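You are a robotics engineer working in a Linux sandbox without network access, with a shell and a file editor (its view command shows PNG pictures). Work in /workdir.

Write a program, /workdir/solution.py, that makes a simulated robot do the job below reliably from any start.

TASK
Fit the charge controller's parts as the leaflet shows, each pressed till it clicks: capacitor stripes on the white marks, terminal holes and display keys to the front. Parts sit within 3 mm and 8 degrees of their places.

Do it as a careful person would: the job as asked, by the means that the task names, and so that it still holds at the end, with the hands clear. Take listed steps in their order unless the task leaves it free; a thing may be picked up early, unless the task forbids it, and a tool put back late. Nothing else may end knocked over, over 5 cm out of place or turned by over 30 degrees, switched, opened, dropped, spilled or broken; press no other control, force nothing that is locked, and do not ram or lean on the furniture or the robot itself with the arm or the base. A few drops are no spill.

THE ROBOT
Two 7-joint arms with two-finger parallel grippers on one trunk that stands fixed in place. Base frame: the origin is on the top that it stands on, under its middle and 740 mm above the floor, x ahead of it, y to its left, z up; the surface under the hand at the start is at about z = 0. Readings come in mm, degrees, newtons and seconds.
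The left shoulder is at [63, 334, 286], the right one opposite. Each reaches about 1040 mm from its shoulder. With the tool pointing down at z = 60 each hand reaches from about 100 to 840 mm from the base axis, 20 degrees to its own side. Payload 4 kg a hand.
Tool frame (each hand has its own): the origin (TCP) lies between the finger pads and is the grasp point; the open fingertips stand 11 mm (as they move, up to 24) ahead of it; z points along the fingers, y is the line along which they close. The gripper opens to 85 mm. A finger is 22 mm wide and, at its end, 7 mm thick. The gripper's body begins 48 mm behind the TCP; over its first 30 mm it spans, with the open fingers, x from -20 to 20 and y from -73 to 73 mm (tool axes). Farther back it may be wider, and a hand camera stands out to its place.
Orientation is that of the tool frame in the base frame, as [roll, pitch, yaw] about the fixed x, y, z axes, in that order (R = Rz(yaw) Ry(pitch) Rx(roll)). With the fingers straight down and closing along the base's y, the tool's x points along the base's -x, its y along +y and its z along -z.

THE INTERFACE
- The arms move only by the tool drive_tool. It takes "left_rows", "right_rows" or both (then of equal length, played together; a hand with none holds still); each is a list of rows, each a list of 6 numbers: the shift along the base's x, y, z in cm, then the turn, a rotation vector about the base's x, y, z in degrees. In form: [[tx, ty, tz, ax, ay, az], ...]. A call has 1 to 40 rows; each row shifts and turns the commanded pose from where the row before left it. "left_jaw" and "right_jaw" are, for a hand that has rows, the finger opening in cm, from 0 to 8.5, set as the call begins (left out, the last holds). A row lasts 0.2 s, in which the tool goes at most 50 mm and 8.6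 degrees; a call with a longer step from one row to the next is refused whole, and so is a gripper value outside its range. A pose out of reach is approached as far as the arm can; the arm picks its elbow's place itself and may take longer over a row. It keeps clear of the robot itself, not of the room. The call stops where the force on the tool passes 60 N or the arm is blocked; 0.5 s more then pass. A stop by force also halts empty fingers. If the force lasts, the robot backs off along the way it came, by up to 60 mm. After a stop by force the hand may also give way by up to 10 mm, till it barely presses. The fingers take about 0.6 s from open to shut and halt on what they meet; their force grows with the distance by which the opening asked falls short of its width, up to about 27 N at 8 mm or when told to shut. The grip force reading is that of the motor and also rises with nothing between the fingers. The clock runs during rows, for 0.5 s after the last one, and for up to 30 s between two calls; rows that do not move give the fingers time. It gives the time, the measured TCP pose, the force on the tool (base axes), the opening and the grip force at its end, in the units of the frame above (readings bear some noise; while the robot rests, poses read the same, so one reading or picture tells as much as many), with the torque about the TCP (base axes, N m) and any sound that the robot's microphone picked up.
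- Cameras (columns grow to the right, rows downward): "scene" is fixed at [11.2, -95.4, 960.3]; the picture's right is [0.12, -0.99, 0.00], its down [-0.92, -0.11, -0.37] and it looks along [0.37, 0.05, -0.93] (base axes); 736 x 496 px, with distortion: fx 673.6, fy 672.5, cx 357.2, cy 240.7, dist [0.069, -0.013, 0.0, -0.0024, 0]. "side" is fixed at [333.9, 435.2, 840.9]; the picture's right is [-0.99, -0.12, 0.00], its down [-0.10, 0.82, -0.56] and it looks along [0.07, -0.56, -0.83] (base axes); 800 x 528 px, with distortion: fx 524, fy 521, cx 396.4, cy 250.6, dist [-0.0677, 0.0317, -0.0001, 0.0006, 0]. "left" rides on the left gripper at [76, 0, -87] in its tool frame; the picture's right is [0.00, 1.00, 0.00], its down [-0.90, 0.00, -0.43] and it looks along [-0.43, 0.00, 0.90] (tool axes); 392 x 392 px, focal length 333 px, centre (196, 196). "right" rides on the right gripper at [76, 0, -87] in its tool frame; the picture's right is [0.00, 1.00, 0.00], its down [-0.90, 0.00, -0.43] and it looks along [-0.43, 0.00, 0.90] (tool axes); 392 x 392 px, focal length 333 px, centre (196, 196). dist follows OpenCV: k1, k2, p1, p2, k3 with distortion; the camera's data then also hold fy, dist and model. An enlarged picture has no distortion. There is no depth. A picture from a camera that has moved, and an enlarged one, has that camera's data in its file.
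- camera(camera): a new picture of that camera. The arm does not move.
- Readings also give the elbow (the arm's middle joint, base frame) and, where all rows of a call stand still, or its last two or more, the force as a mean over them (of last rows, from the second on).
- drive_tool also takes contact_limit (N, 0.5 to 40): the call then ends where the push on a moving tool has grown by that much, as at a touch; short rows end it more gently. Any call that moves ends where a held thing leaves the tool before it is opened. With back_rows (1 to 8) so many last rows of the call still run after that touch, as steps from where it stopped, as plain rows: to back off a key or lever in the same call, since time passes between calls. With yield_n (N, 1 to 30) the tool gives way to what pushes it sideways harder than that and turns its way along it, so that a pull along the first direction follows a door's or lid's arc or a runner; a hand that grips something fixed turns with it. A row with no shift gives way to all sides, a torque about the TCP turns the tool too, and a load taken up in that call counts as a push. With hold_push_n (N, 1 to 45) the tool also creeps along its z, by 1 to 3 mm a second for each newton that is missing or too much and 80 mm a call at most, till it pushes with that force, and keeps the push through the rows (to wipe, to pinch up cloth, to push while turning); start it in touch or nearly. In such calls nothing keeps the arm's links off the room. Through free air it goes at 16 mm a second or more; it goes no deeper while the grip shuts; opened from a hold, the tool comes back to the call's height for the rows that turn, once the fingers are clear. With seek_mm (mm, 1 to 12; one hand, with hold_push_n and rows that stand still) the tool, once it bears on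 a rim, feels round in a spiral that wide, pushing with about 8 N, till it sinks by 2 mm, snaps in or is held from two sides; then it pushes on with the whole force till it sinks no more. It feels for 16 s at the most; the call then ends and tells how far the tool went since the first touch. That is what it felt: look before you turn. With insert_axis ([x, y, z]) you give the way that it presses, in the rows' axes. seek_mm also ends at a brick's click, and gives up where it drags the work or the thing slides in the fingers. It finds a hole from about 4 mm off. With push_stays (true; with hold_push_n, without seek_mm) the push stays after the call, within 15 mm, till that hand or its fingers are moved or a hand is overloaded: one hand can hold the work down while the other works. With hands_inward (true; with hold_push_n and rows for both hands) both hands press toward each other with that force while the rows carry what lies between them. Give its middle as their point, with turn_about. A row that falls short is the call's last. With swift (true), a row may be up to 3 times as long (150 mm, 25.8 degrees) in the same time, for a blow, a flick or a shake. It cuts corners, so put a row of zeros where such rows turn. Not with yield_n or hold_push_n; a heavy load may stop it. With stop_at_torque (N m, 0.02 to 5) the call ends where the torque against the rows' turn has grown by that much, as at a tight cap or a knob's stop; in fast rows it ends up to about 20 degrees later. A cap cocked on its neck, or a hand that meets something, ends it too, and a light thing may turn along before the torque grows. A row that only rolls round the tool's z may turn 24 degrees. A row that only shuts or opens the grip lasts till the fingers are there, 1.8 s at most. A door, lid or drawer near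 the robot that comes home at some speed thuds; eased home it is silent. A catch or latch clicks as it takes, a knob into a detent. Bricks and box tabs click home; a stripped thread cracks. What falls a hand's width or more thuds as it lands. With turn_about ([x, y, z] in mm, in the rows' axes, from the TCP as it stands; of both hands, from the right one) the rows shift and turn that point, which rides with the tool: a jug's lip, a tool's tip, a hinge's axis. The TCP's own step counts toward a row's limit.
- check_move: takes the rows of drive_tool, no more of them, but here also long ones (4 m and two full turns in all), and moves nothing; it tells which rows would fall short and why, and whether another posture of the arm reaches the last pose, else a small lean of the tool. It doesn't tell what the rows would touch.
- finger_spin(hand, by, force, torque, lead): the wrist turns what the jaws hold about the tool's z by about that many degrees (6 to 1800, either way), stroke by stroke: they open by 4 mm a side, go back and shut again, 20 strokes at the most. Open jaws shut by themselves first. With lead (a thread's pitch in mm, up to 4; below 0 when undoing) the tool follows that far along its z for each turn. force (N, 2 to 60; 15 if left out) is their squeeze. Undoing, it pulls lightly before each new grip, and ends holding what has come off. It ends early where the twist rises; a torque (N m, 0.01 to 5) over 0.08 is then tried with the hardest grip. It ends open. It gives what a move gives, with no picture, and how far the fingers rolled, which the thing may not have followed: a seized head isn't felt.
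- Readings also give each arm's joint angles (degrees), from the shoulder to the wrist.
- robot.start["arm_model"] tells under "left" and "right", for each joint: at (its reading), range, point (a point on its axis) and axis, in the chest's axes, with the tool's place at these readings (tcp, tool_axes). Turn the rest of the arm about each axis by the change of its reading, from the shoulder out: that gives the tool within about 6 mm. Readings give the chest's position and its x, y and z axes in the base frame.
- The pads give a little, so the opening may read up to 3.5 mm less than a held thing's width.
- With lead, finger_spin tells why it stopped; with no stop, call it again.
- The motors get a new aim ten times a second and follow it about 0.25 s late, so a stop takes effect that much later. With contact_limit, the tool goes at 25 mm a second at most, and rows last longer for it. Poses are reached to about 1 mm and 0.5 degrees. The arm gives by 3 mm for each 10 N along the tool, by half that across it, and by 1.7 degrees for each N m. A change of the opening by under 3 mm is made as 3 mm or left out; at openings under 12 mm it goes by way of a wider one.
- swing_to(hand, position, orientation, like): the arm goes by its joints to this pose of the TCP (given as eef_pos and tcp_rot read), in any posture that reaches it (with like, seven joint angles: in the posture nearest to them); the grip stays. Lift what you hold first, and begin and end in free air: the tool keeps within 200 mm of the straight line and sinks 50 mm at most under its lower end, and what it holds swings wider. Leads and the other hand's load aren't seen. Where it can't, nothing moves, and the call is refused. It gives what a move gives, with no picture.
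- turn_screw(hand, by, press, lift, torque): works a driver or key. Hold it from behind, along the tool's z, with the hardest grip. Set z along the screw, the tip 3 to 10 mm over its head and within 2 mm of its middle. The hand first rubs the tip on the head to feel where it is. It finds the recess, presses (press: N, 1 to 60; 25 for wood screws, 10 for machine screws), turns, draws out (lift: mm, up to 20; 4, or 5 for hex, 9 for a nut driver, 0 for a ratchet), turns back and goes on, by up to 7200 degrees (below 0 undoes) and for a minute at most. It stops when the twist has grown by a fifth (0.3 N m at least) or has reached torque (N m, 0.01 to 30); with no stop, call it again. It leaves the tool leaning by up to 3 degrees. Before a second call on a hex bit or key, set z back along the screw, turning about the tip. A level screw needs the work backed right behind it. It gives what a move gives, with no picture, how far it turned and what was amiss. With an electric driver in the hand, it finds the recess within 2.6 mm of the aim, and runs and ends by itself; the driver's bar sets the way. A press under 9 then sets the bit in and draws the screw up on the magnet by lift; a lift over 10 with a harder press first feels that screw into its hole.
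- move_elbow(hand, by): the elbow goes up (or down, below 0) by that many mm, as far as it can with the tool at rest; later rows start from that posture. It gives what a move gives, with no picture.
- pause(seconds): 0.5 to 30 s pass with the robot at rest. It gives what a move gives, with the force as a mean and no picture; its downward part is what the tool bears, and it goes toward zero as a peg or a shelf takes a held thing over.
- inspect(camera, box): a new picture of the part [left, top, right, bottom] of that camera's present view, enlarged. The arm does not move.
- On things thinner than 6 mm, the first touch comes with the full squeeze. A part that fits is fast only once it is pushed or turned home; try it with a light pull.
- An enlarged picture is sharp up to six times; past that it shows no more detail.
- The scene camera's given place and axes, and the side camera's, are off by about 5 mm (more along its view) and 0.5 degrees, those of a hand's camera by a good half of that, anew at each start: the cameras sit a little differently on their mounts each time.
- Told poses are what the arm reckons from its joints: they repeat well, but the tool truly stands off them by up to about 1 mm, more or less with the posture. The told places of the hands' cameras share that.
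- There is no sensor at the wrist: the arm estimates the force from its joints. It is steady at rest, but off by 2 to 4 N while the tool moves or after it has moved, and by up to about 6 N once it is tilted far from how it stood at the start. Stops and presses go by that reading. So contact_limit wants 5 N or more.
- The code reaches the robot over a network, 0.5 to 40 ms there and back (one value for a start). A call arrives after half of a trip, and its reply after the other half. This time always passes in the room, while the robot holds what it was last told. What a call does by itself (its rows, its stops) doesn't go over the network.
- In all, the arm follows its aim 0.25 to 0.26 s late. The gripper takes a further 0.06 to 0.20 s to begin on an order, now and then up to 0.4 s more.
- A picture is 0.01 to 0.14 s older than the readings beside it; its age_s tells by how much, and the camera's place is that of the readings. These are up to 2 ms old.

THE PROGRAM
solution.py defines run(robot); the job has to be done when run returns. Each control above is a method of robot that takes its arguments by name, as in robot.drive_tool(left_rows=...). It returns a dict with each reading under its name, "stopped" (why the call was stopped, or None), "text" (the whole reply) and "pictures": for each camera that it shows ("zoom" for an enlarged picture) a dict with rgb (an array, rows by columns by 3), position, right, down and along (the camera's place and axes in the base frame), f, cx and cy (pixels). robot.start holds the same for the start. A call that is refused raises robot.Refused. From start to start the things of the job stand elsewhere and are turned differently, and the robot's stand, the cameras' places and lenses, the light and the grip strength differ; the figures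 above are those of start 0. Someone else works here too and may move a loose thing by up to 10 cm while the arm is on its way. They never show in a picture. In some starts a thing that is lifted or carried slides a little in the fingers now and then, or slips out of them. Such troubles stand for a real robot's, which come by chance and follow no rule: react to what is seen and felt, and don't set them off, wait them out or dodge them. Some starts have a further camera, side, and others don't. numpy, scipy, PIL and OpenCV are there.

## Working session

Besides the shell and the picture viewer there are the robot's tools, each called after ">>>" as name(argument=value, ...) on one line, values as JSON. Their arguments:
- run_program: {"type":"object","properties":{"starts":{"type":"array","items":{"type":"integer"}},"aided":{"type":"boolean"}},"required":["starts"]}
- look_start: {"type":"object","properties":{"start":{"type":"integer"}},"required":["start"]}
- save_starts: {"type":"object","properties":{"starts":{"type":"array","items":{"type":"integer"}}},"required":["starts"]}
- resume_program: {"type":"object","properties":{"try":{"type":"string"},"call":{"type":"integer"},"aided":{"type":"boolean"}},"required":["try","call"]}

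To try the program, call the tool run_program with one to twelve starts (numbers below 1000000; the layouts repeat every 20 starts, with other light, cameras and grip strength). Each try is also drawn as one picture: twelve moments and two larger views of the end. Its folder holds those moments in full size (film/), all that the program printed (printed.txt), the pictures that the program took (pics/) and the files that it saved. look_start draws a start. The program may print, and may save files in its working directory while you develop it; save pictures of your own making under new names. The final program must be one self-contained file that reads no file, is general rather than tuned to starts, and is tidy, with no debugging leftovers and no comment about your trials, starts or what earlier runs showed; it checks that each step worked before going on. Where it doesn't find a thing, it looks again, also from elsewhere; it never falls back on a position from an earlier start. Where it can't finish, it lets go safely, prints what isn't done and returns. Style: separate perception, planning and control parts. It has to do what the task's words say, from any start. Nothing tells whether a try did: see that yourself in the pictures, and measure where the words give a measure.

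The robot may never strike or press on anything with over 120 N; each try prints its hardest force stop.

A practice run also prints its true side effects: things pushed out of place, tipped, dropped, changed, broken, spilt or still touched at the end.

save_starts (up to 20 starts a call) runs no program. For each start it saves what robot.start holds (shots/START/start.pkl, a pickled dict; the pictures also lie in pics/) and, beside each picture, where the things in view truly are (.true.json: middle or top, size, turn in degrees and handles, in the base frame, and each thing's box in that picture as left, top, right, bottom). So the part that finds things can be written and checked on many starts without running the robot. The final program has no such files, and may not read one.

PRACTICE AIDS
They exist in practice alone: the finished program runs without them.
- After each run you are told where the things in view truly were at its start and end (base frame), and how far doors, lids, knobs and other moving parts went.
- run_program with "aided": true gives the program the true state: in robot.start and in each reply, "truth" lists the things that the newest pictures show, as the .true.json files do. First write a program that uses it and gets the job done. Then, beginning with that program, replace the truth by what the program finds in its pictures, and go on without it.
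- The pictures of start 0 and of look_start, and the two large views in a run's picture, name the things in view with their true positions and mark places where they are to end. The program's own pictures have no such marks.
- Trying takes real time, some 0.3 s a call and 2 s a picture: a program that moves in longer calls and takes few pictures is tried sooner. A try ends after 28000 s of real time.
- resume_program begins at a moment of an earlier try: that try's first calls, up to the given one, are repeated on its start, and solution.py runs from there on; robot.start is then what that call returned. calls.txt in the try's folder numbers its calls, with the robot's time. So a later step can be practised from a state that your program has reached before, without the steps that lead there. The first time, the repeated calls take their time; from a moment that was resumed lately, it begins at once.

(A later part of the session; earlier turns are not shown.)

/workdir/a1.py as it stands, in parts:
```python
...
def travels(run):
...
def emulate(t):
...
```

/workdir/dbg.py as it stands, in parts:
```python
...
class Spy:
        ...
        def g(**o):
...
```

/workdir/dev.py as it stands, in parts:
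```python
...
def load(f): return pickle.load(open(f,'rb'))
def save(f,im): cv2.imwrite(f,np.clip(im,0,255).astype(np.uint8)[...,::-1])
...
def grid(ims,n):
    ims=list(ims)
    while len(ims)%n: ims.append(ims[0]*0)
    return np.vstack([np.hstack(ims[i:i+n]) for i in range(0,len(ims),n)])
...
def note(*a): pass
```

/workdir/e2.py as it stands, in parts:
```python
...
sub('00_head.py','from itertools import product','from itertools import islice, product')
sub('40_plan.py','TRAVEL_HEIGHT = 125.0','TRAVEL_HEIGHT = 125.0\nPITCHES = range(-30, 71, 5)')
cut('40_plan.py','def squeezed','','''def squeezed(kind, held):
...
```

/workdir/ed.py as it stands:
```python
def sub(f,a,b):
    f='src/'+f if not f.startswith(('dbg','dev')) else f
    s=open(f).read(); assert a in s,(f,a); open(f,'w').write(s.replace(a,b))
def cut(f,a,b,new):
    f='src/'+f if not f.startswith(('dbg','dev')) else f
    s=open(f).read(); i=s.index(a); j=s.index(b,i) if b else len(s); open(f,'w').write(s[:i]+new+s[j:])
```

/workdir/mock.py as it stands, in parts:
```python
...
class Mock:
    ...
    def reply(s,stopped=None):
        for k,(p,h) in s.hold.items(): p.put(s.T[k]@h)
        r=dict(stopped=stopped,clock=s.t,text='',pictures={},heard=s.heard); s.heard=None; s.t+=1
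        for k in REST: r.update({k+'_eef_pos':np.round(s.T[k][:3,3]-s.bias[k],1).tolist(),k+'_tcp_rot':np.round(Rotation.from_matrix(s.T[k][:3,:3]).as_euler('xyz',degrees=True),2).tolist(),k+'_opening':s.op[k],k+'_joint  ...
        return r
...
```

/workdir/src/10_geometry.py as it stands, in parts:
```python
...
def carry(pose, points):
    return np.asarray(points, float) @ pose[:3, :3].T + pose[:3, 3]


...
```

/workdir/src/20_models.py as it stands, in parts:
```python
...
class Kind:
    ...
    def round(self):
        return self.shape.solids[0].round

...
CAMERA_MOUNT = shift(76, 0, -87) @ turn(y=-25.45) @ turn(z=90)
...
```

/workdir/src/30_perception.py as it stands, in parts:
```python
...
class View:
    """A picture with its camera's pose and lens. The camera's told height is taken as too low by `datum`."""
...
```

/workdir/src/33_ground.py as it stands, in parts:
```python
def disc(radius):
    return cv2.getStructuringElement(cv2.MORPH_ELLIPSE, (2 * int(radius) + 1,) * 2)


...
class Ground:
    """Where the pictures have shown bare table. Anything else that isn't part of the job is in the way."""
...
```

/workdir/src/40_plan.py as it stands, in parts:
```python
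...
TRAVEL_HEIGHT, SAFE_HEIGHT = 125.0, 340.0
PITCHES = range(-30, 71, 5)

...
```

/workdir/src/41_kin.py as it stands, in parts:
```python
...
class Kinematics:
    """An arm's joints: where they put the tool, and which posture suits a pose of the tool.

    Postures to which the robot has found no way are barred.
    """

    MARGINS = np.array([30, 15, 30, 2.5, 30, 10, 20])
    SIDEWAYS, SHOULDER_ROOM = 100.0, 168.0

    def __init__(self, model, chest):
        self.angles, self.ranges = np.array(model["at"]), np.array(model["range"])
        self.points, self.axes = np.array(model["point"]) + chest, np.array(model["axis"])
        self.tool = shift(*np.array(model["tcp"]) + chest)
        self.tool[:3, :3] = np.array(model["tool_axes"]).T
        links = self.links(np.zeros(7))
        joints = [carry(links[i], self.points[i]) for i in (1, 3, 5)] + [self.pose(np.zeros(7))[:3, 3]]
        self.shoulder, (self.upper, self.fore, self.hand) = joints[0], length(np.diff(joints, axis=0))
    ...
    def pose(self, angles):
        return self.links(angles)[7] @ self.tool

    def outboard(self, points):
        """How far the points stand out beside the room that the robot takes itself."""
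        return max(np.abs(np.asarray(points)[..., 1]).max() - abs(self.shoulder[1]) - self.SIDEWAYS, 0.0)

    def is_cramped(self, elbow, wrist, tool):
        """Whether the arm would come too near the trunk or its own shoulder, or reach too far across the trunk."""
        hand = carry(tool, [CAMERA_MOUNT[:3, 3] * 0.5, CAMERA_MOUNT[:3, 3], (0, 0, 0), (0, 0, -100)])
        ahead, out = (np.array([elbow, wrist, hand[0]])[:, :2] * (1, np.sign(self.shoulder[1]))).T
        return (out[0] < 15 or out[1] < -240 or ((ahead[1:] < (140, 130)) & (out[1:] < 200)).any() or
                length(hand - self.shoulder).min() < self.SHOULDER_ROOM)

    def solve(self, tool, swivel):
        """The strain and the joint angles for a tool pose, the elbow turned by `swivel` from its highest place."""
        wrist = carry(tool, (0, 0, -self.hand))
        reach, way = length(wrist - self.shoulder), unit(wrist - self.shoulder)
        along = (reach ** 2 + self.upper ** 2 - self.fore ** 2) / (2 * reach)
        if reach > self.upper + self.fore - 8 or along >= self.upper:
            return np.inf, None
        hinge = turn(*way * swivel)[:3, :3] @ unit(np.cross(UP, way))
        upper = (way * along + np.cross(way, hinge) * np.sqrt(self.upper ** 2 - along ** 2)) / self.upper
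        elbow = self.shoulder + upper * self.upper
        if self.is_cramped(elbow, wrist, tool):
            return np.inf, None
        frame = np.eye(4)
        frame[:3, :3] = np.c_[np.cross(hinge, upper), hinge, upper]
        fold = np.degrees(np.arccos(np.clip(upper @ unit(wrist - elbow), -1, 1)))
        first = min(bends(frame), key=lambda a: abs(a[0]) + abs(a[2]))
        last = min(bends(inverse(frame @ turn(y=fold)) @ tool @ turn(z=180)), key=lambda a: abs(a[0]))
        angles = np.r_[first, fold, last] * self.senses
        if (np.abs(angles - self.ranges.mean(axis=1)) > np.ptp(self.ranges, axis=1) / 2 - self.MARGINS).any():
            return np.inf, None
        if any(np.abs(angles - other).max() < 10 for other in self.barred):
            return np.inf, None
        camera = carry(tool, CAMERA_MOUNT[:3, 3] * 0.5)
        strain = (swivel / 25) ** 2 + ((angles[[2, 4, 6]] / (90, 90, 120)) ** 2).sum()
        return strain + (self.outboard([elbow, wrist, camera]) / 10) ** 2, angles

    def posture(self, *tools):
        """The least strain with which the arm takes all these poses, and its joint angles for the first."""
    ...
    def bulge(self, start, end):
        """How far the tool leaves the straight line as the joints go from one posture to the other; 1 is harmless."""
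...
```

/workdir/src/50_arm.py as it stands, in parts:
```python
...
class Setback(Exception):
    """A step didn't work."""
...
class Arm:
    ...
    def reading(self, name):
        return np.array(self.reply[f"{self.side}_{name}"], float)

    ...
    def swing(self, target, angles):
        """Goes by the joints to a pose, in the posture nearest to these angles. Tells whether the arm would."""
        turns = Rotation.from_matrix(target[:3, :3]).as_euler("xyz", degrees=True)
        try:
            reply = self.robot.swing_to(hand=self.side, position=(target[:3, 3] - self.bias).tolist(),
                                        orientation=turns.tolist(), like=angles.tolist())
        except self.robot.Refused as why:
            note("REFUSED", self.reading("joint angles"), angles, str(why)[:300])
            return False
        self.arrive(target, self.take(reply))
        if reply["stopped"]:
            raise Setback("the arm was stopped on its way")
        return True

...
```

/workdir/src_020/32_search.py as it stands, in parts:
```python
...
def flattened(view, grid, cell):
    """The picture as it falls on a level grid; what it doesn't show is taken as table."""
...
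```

View /workdir/runs/022_start87/film.png

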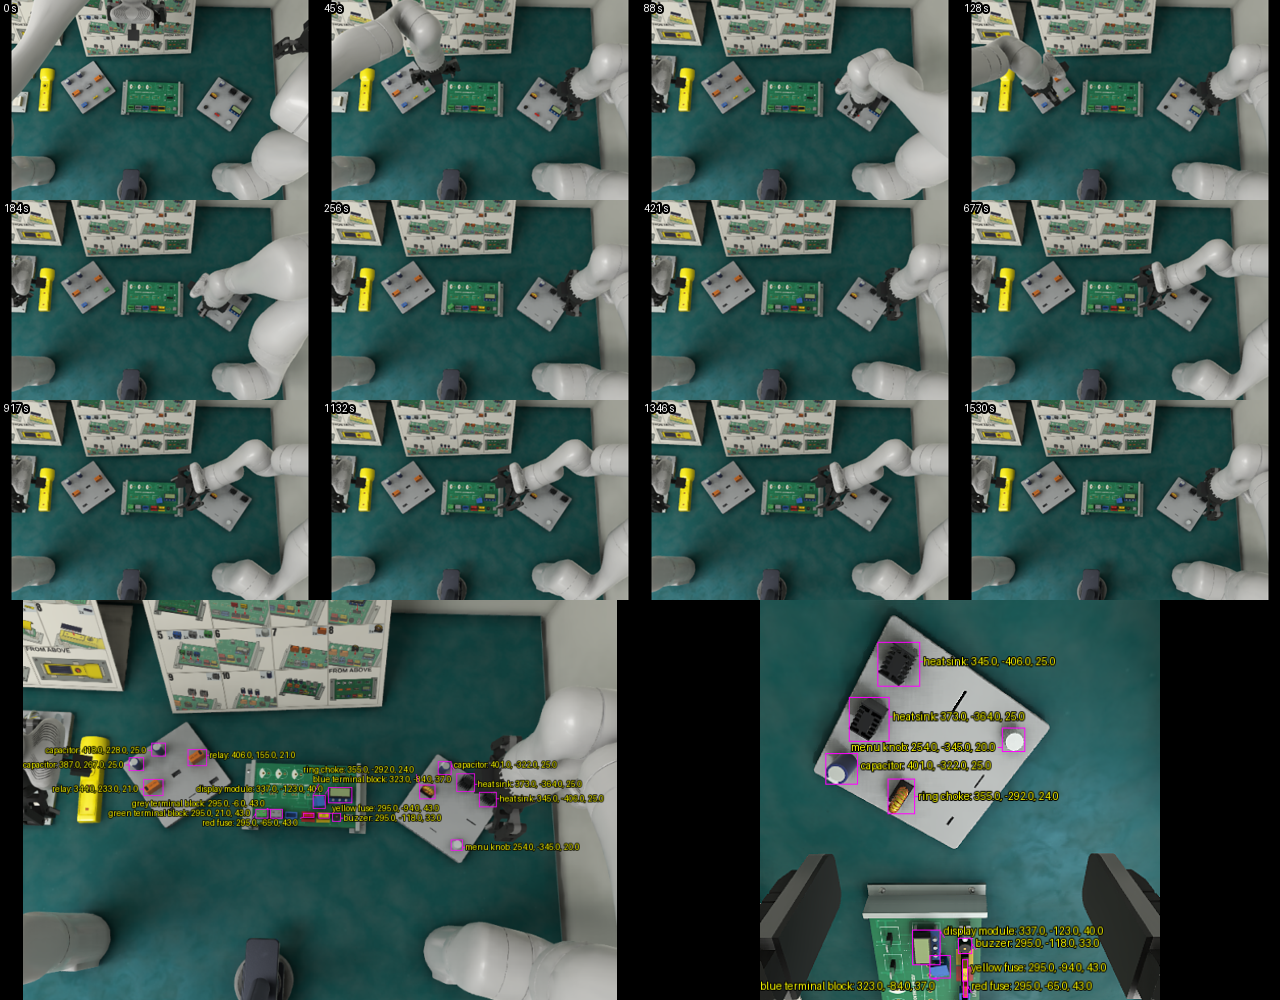

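```bash
cd /workdir; cat > a4.py <<'EOF'
exec(open('dev.py').read())
ims=[]
for i in range(20):
    s=load(f'shots/{i}/start.pkl'); g=Ground(); v=View(s['pictures']['scene']); g.note(v)
    b=cv2.morphologyEx(g.bare.astype(np.uint8),cv2.MORPH_OPEN,disc(2))>0; P=g.grid[b]
    print(i,'y',P[:,1].min(),P[:,1].max(),'x',P[:,0].min(),P[:,0].max(),'side' in s['pictures'],np.round(s['right_eef_pos']),np.round(s['right_elbow']),np.round(s['chest position']),np.round(Kinematics(s['arm_model']['right'],np.array(s['chest position'])).shoulder))
    im=cv2.resize(flattened(v,g.grid,5),None,fx=1,fy=1).transpose(1,0,2)[::-1,::-1]; ims.append(im)
save('pics/a.png',grid(ims,5))
EOF
python a4.py
```

```text
0 y -527.5 547.5 x -12.5 747.5 True [ 474. -393.  290.] [ 209. -238.  669.] [  0.  -0. 286.] [  60. -335.  286.]
1 y -517.5 582.5 x -57.5 727.5 True [ 267. -374.  274.] [  35. -185.  680.] [ -0.  -0. 286.] [  60. -335.  286.]
2 y -527.5 452.5 x -17.5 732.5 True [ 495. -454.  283.] [ 247. -273.  659.] [ -0.   0. 286.] [  60. -335.  286.]
3 y -547.5 507.5 x -42.5 707.5 True [ 521. -448.  269.] [ 271. -269.  645.] [  0.   0. 286.] [  60. -335.  286.]
4 y -517.5 467.5 x -47.5 752.5 True [ 420. -466.  328.] [ 158. -301.  694.] [  0.   0. 286.] [  60. -335.  286.]
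5 y -522.5 432.5 x -52.5 752.5 True [ 416. -470.  279.] [ 160. -321.  695.] [ -0.   0. 286.] [  60. -335.  286.]
6 y -532.5 452.5 x -47.5 742.5 True [ 479. -419.  285.] [ 220. -256.  668.] [  0.  -0. 286.] [  60. -335.  286.]
7 y -532.5 442.5 x -57.5 737.5 True [ 429. -450.  337.] [ 166. -282.  690.] [ -0.  -0. 286.] [  60. -335.  286.]
8 y -532.5 442.5 x -42.5 747.5 True [ 425. -460.  289.] [ 183. -281.  685.] [  0.   0. 286.] [  60. -335.  286.]
9 y -537.5 467.5 x -57.5 737.5 True [ 446. -440.  322.] [ 177. -287.  688.] [  0.  -0. 286.] [  60. -335.  286.]
10 y -537.5 592.5 x -47.5 742.5 True [ 426. -460.  312.] [ 172. -287.  689.] [ -0.   0. 286.] [  60. -335.  286.]
11 y -532.5 457.5 x -42.5 752.5 True [ 546. -454.  256.] [ 295. -277.  631.] [  0.   0. 286.] [  60. -335.  286.]
12 y -527.5 512.5 x 2.5 742.5 True [ 467. -419.  352.] [ 193. -265.  680.] [ -0.   0. 286.] [  60. -335.  286.]
13 y -532.5 417.5 x -47.5 687.5 True [ 274. -369.  292.] [  73. -134.  658.] [ -0.   0. 286.] [  60. -335.  286.]
14 y -527.5 567.5 x -42.5 752.5 True [ 417. -468.  314.] [ 170. -285.  690.] [ -0.   0. 286.] [  60. -335.  286.]
15 y -527.5 487.5 x -52.5 702.5 True [ 294. -354.  283.] [  90. -122.  651.] [  0.  -0. 286.] [  60. -335.  286.]
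16 y -527.5 612.5 x -47.5 747.5 True [ 409. -358.  315.] [ 228. -102.  598.] [ -0.  -0. 286.] [  60. -335.  286.]
17 y -532.5 492.5 x -62.5 732.5 True [ 424. -462.  342.] [ 157. -302.  695.] [ -0.  -0. 286.] [  60. -335.  286.]
18 y -532.5 532.5 x -47.5 747.5 True [ 423. -420.  274.] [ 207. -203.  659.] [  0.   0. 286.] [  60. -335.  286.]
19 y -537.5 417.5 x -37.5 762.5 True [ 414. -446.  309.] [ 143. -307.  698.] [  0.  -0. 286.] [  60. -335.  286.]
```

View /workdir/pics/a.png

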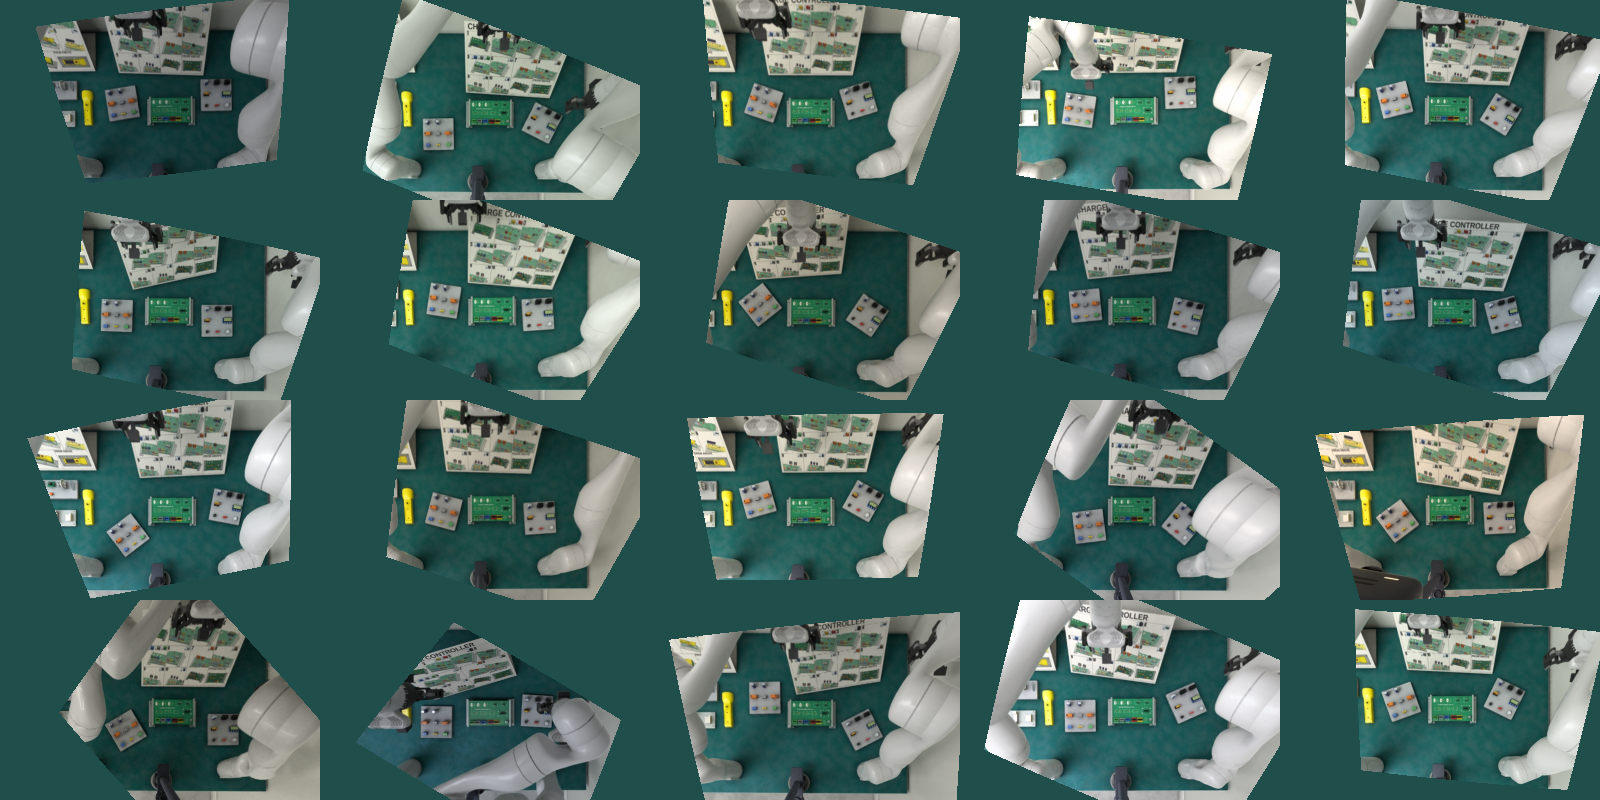

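```bash
cd /workdir; python - <<'EOF'
from ed import *
sub('41_kin.py','''    Postures to which the robot has found no way are barred.
    """

    MARGINS = np.array([30, 15, 30, 2.5, 30, 10, 20])
    SIDEWAYS, SHOULDER_ROOM = 100.0, 168.0
''','''    Postures to which the robot has found no way are barred.
    """

    MARGINS = np.array([30, 15, 30, 2.5, 30, 10, 20])
    SHOULDER_ROOM = 168.0
''')
cut('41_kin.py','    def outboard(','    def is_cramped(','''    def outboard(self, elbow, wrist, tool):
        """How far the arm stands out over the bench's far edge or its sides, where walls may be."""
        hand = carry(tool, [CAMERA_MOUNT[:3, 3], (0, 55, -50), (0, -55, -50), (0, 0, 0)])
        radii = np.array([75, 60, 40, 20, 20, 25])
        return (np.abs(np.r_[[elbow, wrist], hand][:, :2]) + radii[:, None] - BENCH_EDGES).max()

    def stays_in(self, start, end):
        """Whether the arm keeps over the bench as the joints go from one posture to the other."""
        excess = []
        for share in np.linspace(0, 1, 9):
            links = self.links(start + (end - start) * share)
            excess.append(self.outboard(*(carry(links[i], self.points[i]) for i in (3, 5)), links[7] @ self.tool))
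        return max(excess) < max(excess[0], 0.0) + 8

''')
sub('41_kin.py','''        if self.is_cramped(elbow, wrist, tool):
''','''        outboard = self.outboard(elbow, wrist, tool)
        if outboard > 0 or self.is_cramped(elbow, wrist, tool):
''')
sub('41_kin.py','key=lambda a: abs(a[0]))\n','key=lambda a: abs(a[0]) + 90 * (a[1] < 0))\n')
sub('41_kin.py','''        camera = carry(tool, CAMERA_MOUNT[:3, 3] * 0.5)
''','')
sub('41_kin.py','return strain + (self.outboard([elbow, wrist, camera]) / 10) ** 2, angles','return strain + (max(outboard + 30, 0) / 10) ** 2, angles')
sub('40_plan.py','PITCHES =','BENCH_EDGES = np.array([735.0, 525.0])\nPITCHES =')
sub('50_arm.py','''Tells whether the arm would."""
''','''Tells whether the arm would."""
        if not self.kinematics.stays_in(self.reading("joint angles"), angles):
            note("OUTSIDE", self.reading("joint angles"), angles)
            return False
''')
sub('50_arm.py','''        if reply["stopped"]:
            raise Setback("the arm was stopped on its way")''','''        if reply["stopped"]:
            self.kinematics.barred.append(angles)
            raise Setback("the arm was stopped on its way")''')
EOF
cat > a5.py <<'EOF'
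from a1 import *
# travels of the logs with goals re-solved by the present IK
import collections
C=collections.Counter()
for run in sorted(glob.glob('runs/020_*')+glob.glob('runs/022_*')):
    seen=set()
    for t in travels(run):
        K=t['K']; key=tuple(np.round(np.r_[t['qs'][0],t['like']]/10))
        if key in seen: continue
        seen.add(key)
        a=K.posture(K.pose(t['qs'][0]))[1]; b=K.posture(t['T'])[1]
        if b is None: C['nogoal']+=1; print(run[-7:],t['n'],t['h'],'no goal',np.round(t['T'][:3,3]),t['like']); continue
        if a is None or abs(t['qs'][0][4])<45: a=t['qs'][0]
        t['qs']=[a]; t['like']=b; qs,ok=emulate(t); ins=[K.stays_in(x,y) for x,y in zip(qs,qs[1:])]; C[ok,all(ins)]+=1
        if not ok or not all(ins) or K.bulge(a,b)>4.5: print(run[-7:],t['n'],t['h'],ok,''.join('.X'[not i] for i in ins),np.round(a[4:]),np.round(b[4:]),[tuple(np.round(K.pose(q)[:3,3]).astype(int).tolist()) for q in qs[:1]+qs[3:]])
print(C)
EOF
export OMP_NUM_THREADS=1 OPENBLAS_NUM_THREADS=1; time python a5.py | cut -c1-250 | tail -50
```

```text
start69 1458 r no goal [ 193. -307.  230.] [ 20. -23. -18. 140.  11.  62. -93.]
start71 437 r no goal [ 217. -280.  219.] [ 48. -15.  -0. 139.  18.  58. -73.]
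start71 438 r no goal [ 199. -290.  226.] [ 23. -21. -21. 140.  11.  59. -78.]
start71 439 r no goal [ 188. -296.  228.] [ 29. -23. -18. 141.  13.  62. -90.]
start71 441 r no goal [ 183. -301.  260.] [ 15. -29. -25. 136.   8.  68. -81.]
start71 443 r no goal [ 182. -302.  276.] [ 17. -30. -23. 134.   9.  72. -84.]
start71 571 r no goal [ 183. -301.  260.] [ 15. -29. -25. 136.   8.  68. -82.]
start71 704 r no goal [ 217. -280.  219.] [ 48. -16.  -0. 139.  18.  58. -73.]
start71 964 r no goal [ 210. -314.  230.] [ 36. -18.  -0. 138.  15.  62. -98.]
start71 965 r no goal [ 195. -307.  231.] [ 19. -22. -18. 140.  11.  62. -92.]
start71 968 r no goal [ 181. -303.  291.] [ 15. -30. -22. 131.   8.  76. -84.]
start71 970 r no goal [ 182. -303.  292.] [ 16. -30. -22. 131.   9.  75. -85.]
start71 972 r no goal [ 182. -303.  292.] [ 18. -30. -22. 131.   9.  76. -86.]
start71 1249 r no goal [ 190. -296.  229.] [ 30. -22. -19. 141.  13.  62. -91.]
start71 1405 r no goal [ 181. -303.  276.] [ 18. -30. -23. 134.   9.  72. -84.]
start71 1795 r no goal [ 217. -281.  219.] [ 48. -15.  -0. 139.  18.  58. -73.]
start71 2209 r no goal [ 182. -303.  291.] [ 14. -30. -22. 131.   8.  76. -84.]
start72 459 r no goal [ 445. -125.  126.] [  27.   60.   55.  123.   89. -105.  -11.]
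start72 464 r True ....... [  92. -100.  -10.] [ 2. 38. -5.] [(445, -126, 126), (445, -125, 340), (623, -227, 443), (586, -368, 440), (382, -313, 329), (382, -319, 244)]
start75 28 r no goal [ 237. -323.  244.] [ 11. -32.  -0. 142.   5.  50. -13.]
start75 68 r no goal [ 247. -312.  244.] [ 16. -29.  -0. 142.   7.  49. -20.]
start75 108 r no goal [ 247. -313.  244.] [ 16. -29.  -0. 142.   7.  49. -20.]
start75 147 r no goal [ 248. -312.  244.] [ 16. -29.  -0. 142.   7.  49. -20.]
start75 318 r no goal [ 247. -312.  244.] [ 16. -29.  -0. 142.   7.  49. -20.]
start76 146 r no goal [ 209. -314.  230.] [ 36. -18.  -0. 138.  15.  62. -99.]
start76 147 r no goal [ 194. -308.  231.] [ 20. -23. -18. 140.  11.  62. -93.]
start76 150 r no goal [ 180. -303.  292.] [ 15. -30. -22. 131.   8.  76. -84.]
start76 152 r no goal [ 181. -303.  291.] [ 17. -30. -22. 131.   9.  75. -85.]
start76 154 r no goal [ 181. -304.  292.] [ 18. -30. -22. 131.   9.  76. -86.]
start76 248 r no goal [ 193. -309.  231.] [ 20. -23. -18. 140.  11.  62. -92.]
start76 255 r no goal [ 181. -304.  292.] [ 18. -30. -22. 131.   9.  76. -86.]
start76 762 r no goal [ 192. -276.  220.] [  52.  -17.   -0.  140.   14.   60. -107.]
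start76 763 r no goal [ 186. -289.  226.] [ 28. -22. -19. 140.  10.  61. -97.]
start76 766 r no goal [ 180. -304.  289.] [ 16. -31. -21. 132.   8.  75. -83.]
start76 768 r no goal [ 182. -303.  290.] [ 17. -31. -21. 131.   9.  75. -84.]
start76 875 r no goal [ 187. -289.  226.] [ 27. -22. -19. 140.  10.  61. -96.]
start76 970 r no goal [ 181. -303.  291.] [ 14. -30. -22. 131.   8.  76. -84.]
start76 1258 r no goal [ 174. -285.  127.] [  37.   49.   41.  121.  -22.   80. -154.]
start76 1280 r no goal [ 209. -314.  230.] [ 36. -18.  -0. 138.  15.  62. -98.]
start76 1380 r no goal [ 183. -288.  127.] [  36.   49.   41.  120.  -21.   81. -154.]
start78 171 l no goal [156. -43. 125.] [ 73.  24.  -0. 114.  -6.  40.  72.]
start78 662 l True ....... [ 16. -56.   0.] [  92.   51. -154.] [(465, 27, 125), (465, 27, 340), (453, -22, 341), (448, -47, 341), (442, -72, 341), (436, -45, 125)]
start78 822 r no goal [439. -81. 126.] [ 64.  38.  -0. 138. -66. -53.   5.]
start82 1510 r no goal [ 312. -144.  125.] [ 95.  19.  46. 142.  36.  11. -87.]
start84 566 r no goal [ 213. -426.  395.] [  2. -58.  71. 110.   2.  82.  89.]
start85 621 l True ........ [-115.   61. -154.] [43. 44. 76.] [(361, -132, 333), (361, -132, 340), (363, -138, 348), (365, -142, 354), (366, -146, 359), (367, -150, 365), (363, -127, 125)]
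start88 195 r no goal [ 480. -125.  124.] [ -7.  48.  -0. 137.  65. -67.   5.]
start89 289 r no goal [337.  -1. 125.] [ 14.  43.  -0. 137.  76. -60.   0.]
start89 389 r no goal [ 153. -187.  126.] [  2.  22. -40. 136.  -4.  46. 141.]
Counter({(True, True): 3169, 'nogoal': 59, (True, False): 1})
real	0m30.875s
user	0m30.780s
sys	0m0.069s
```

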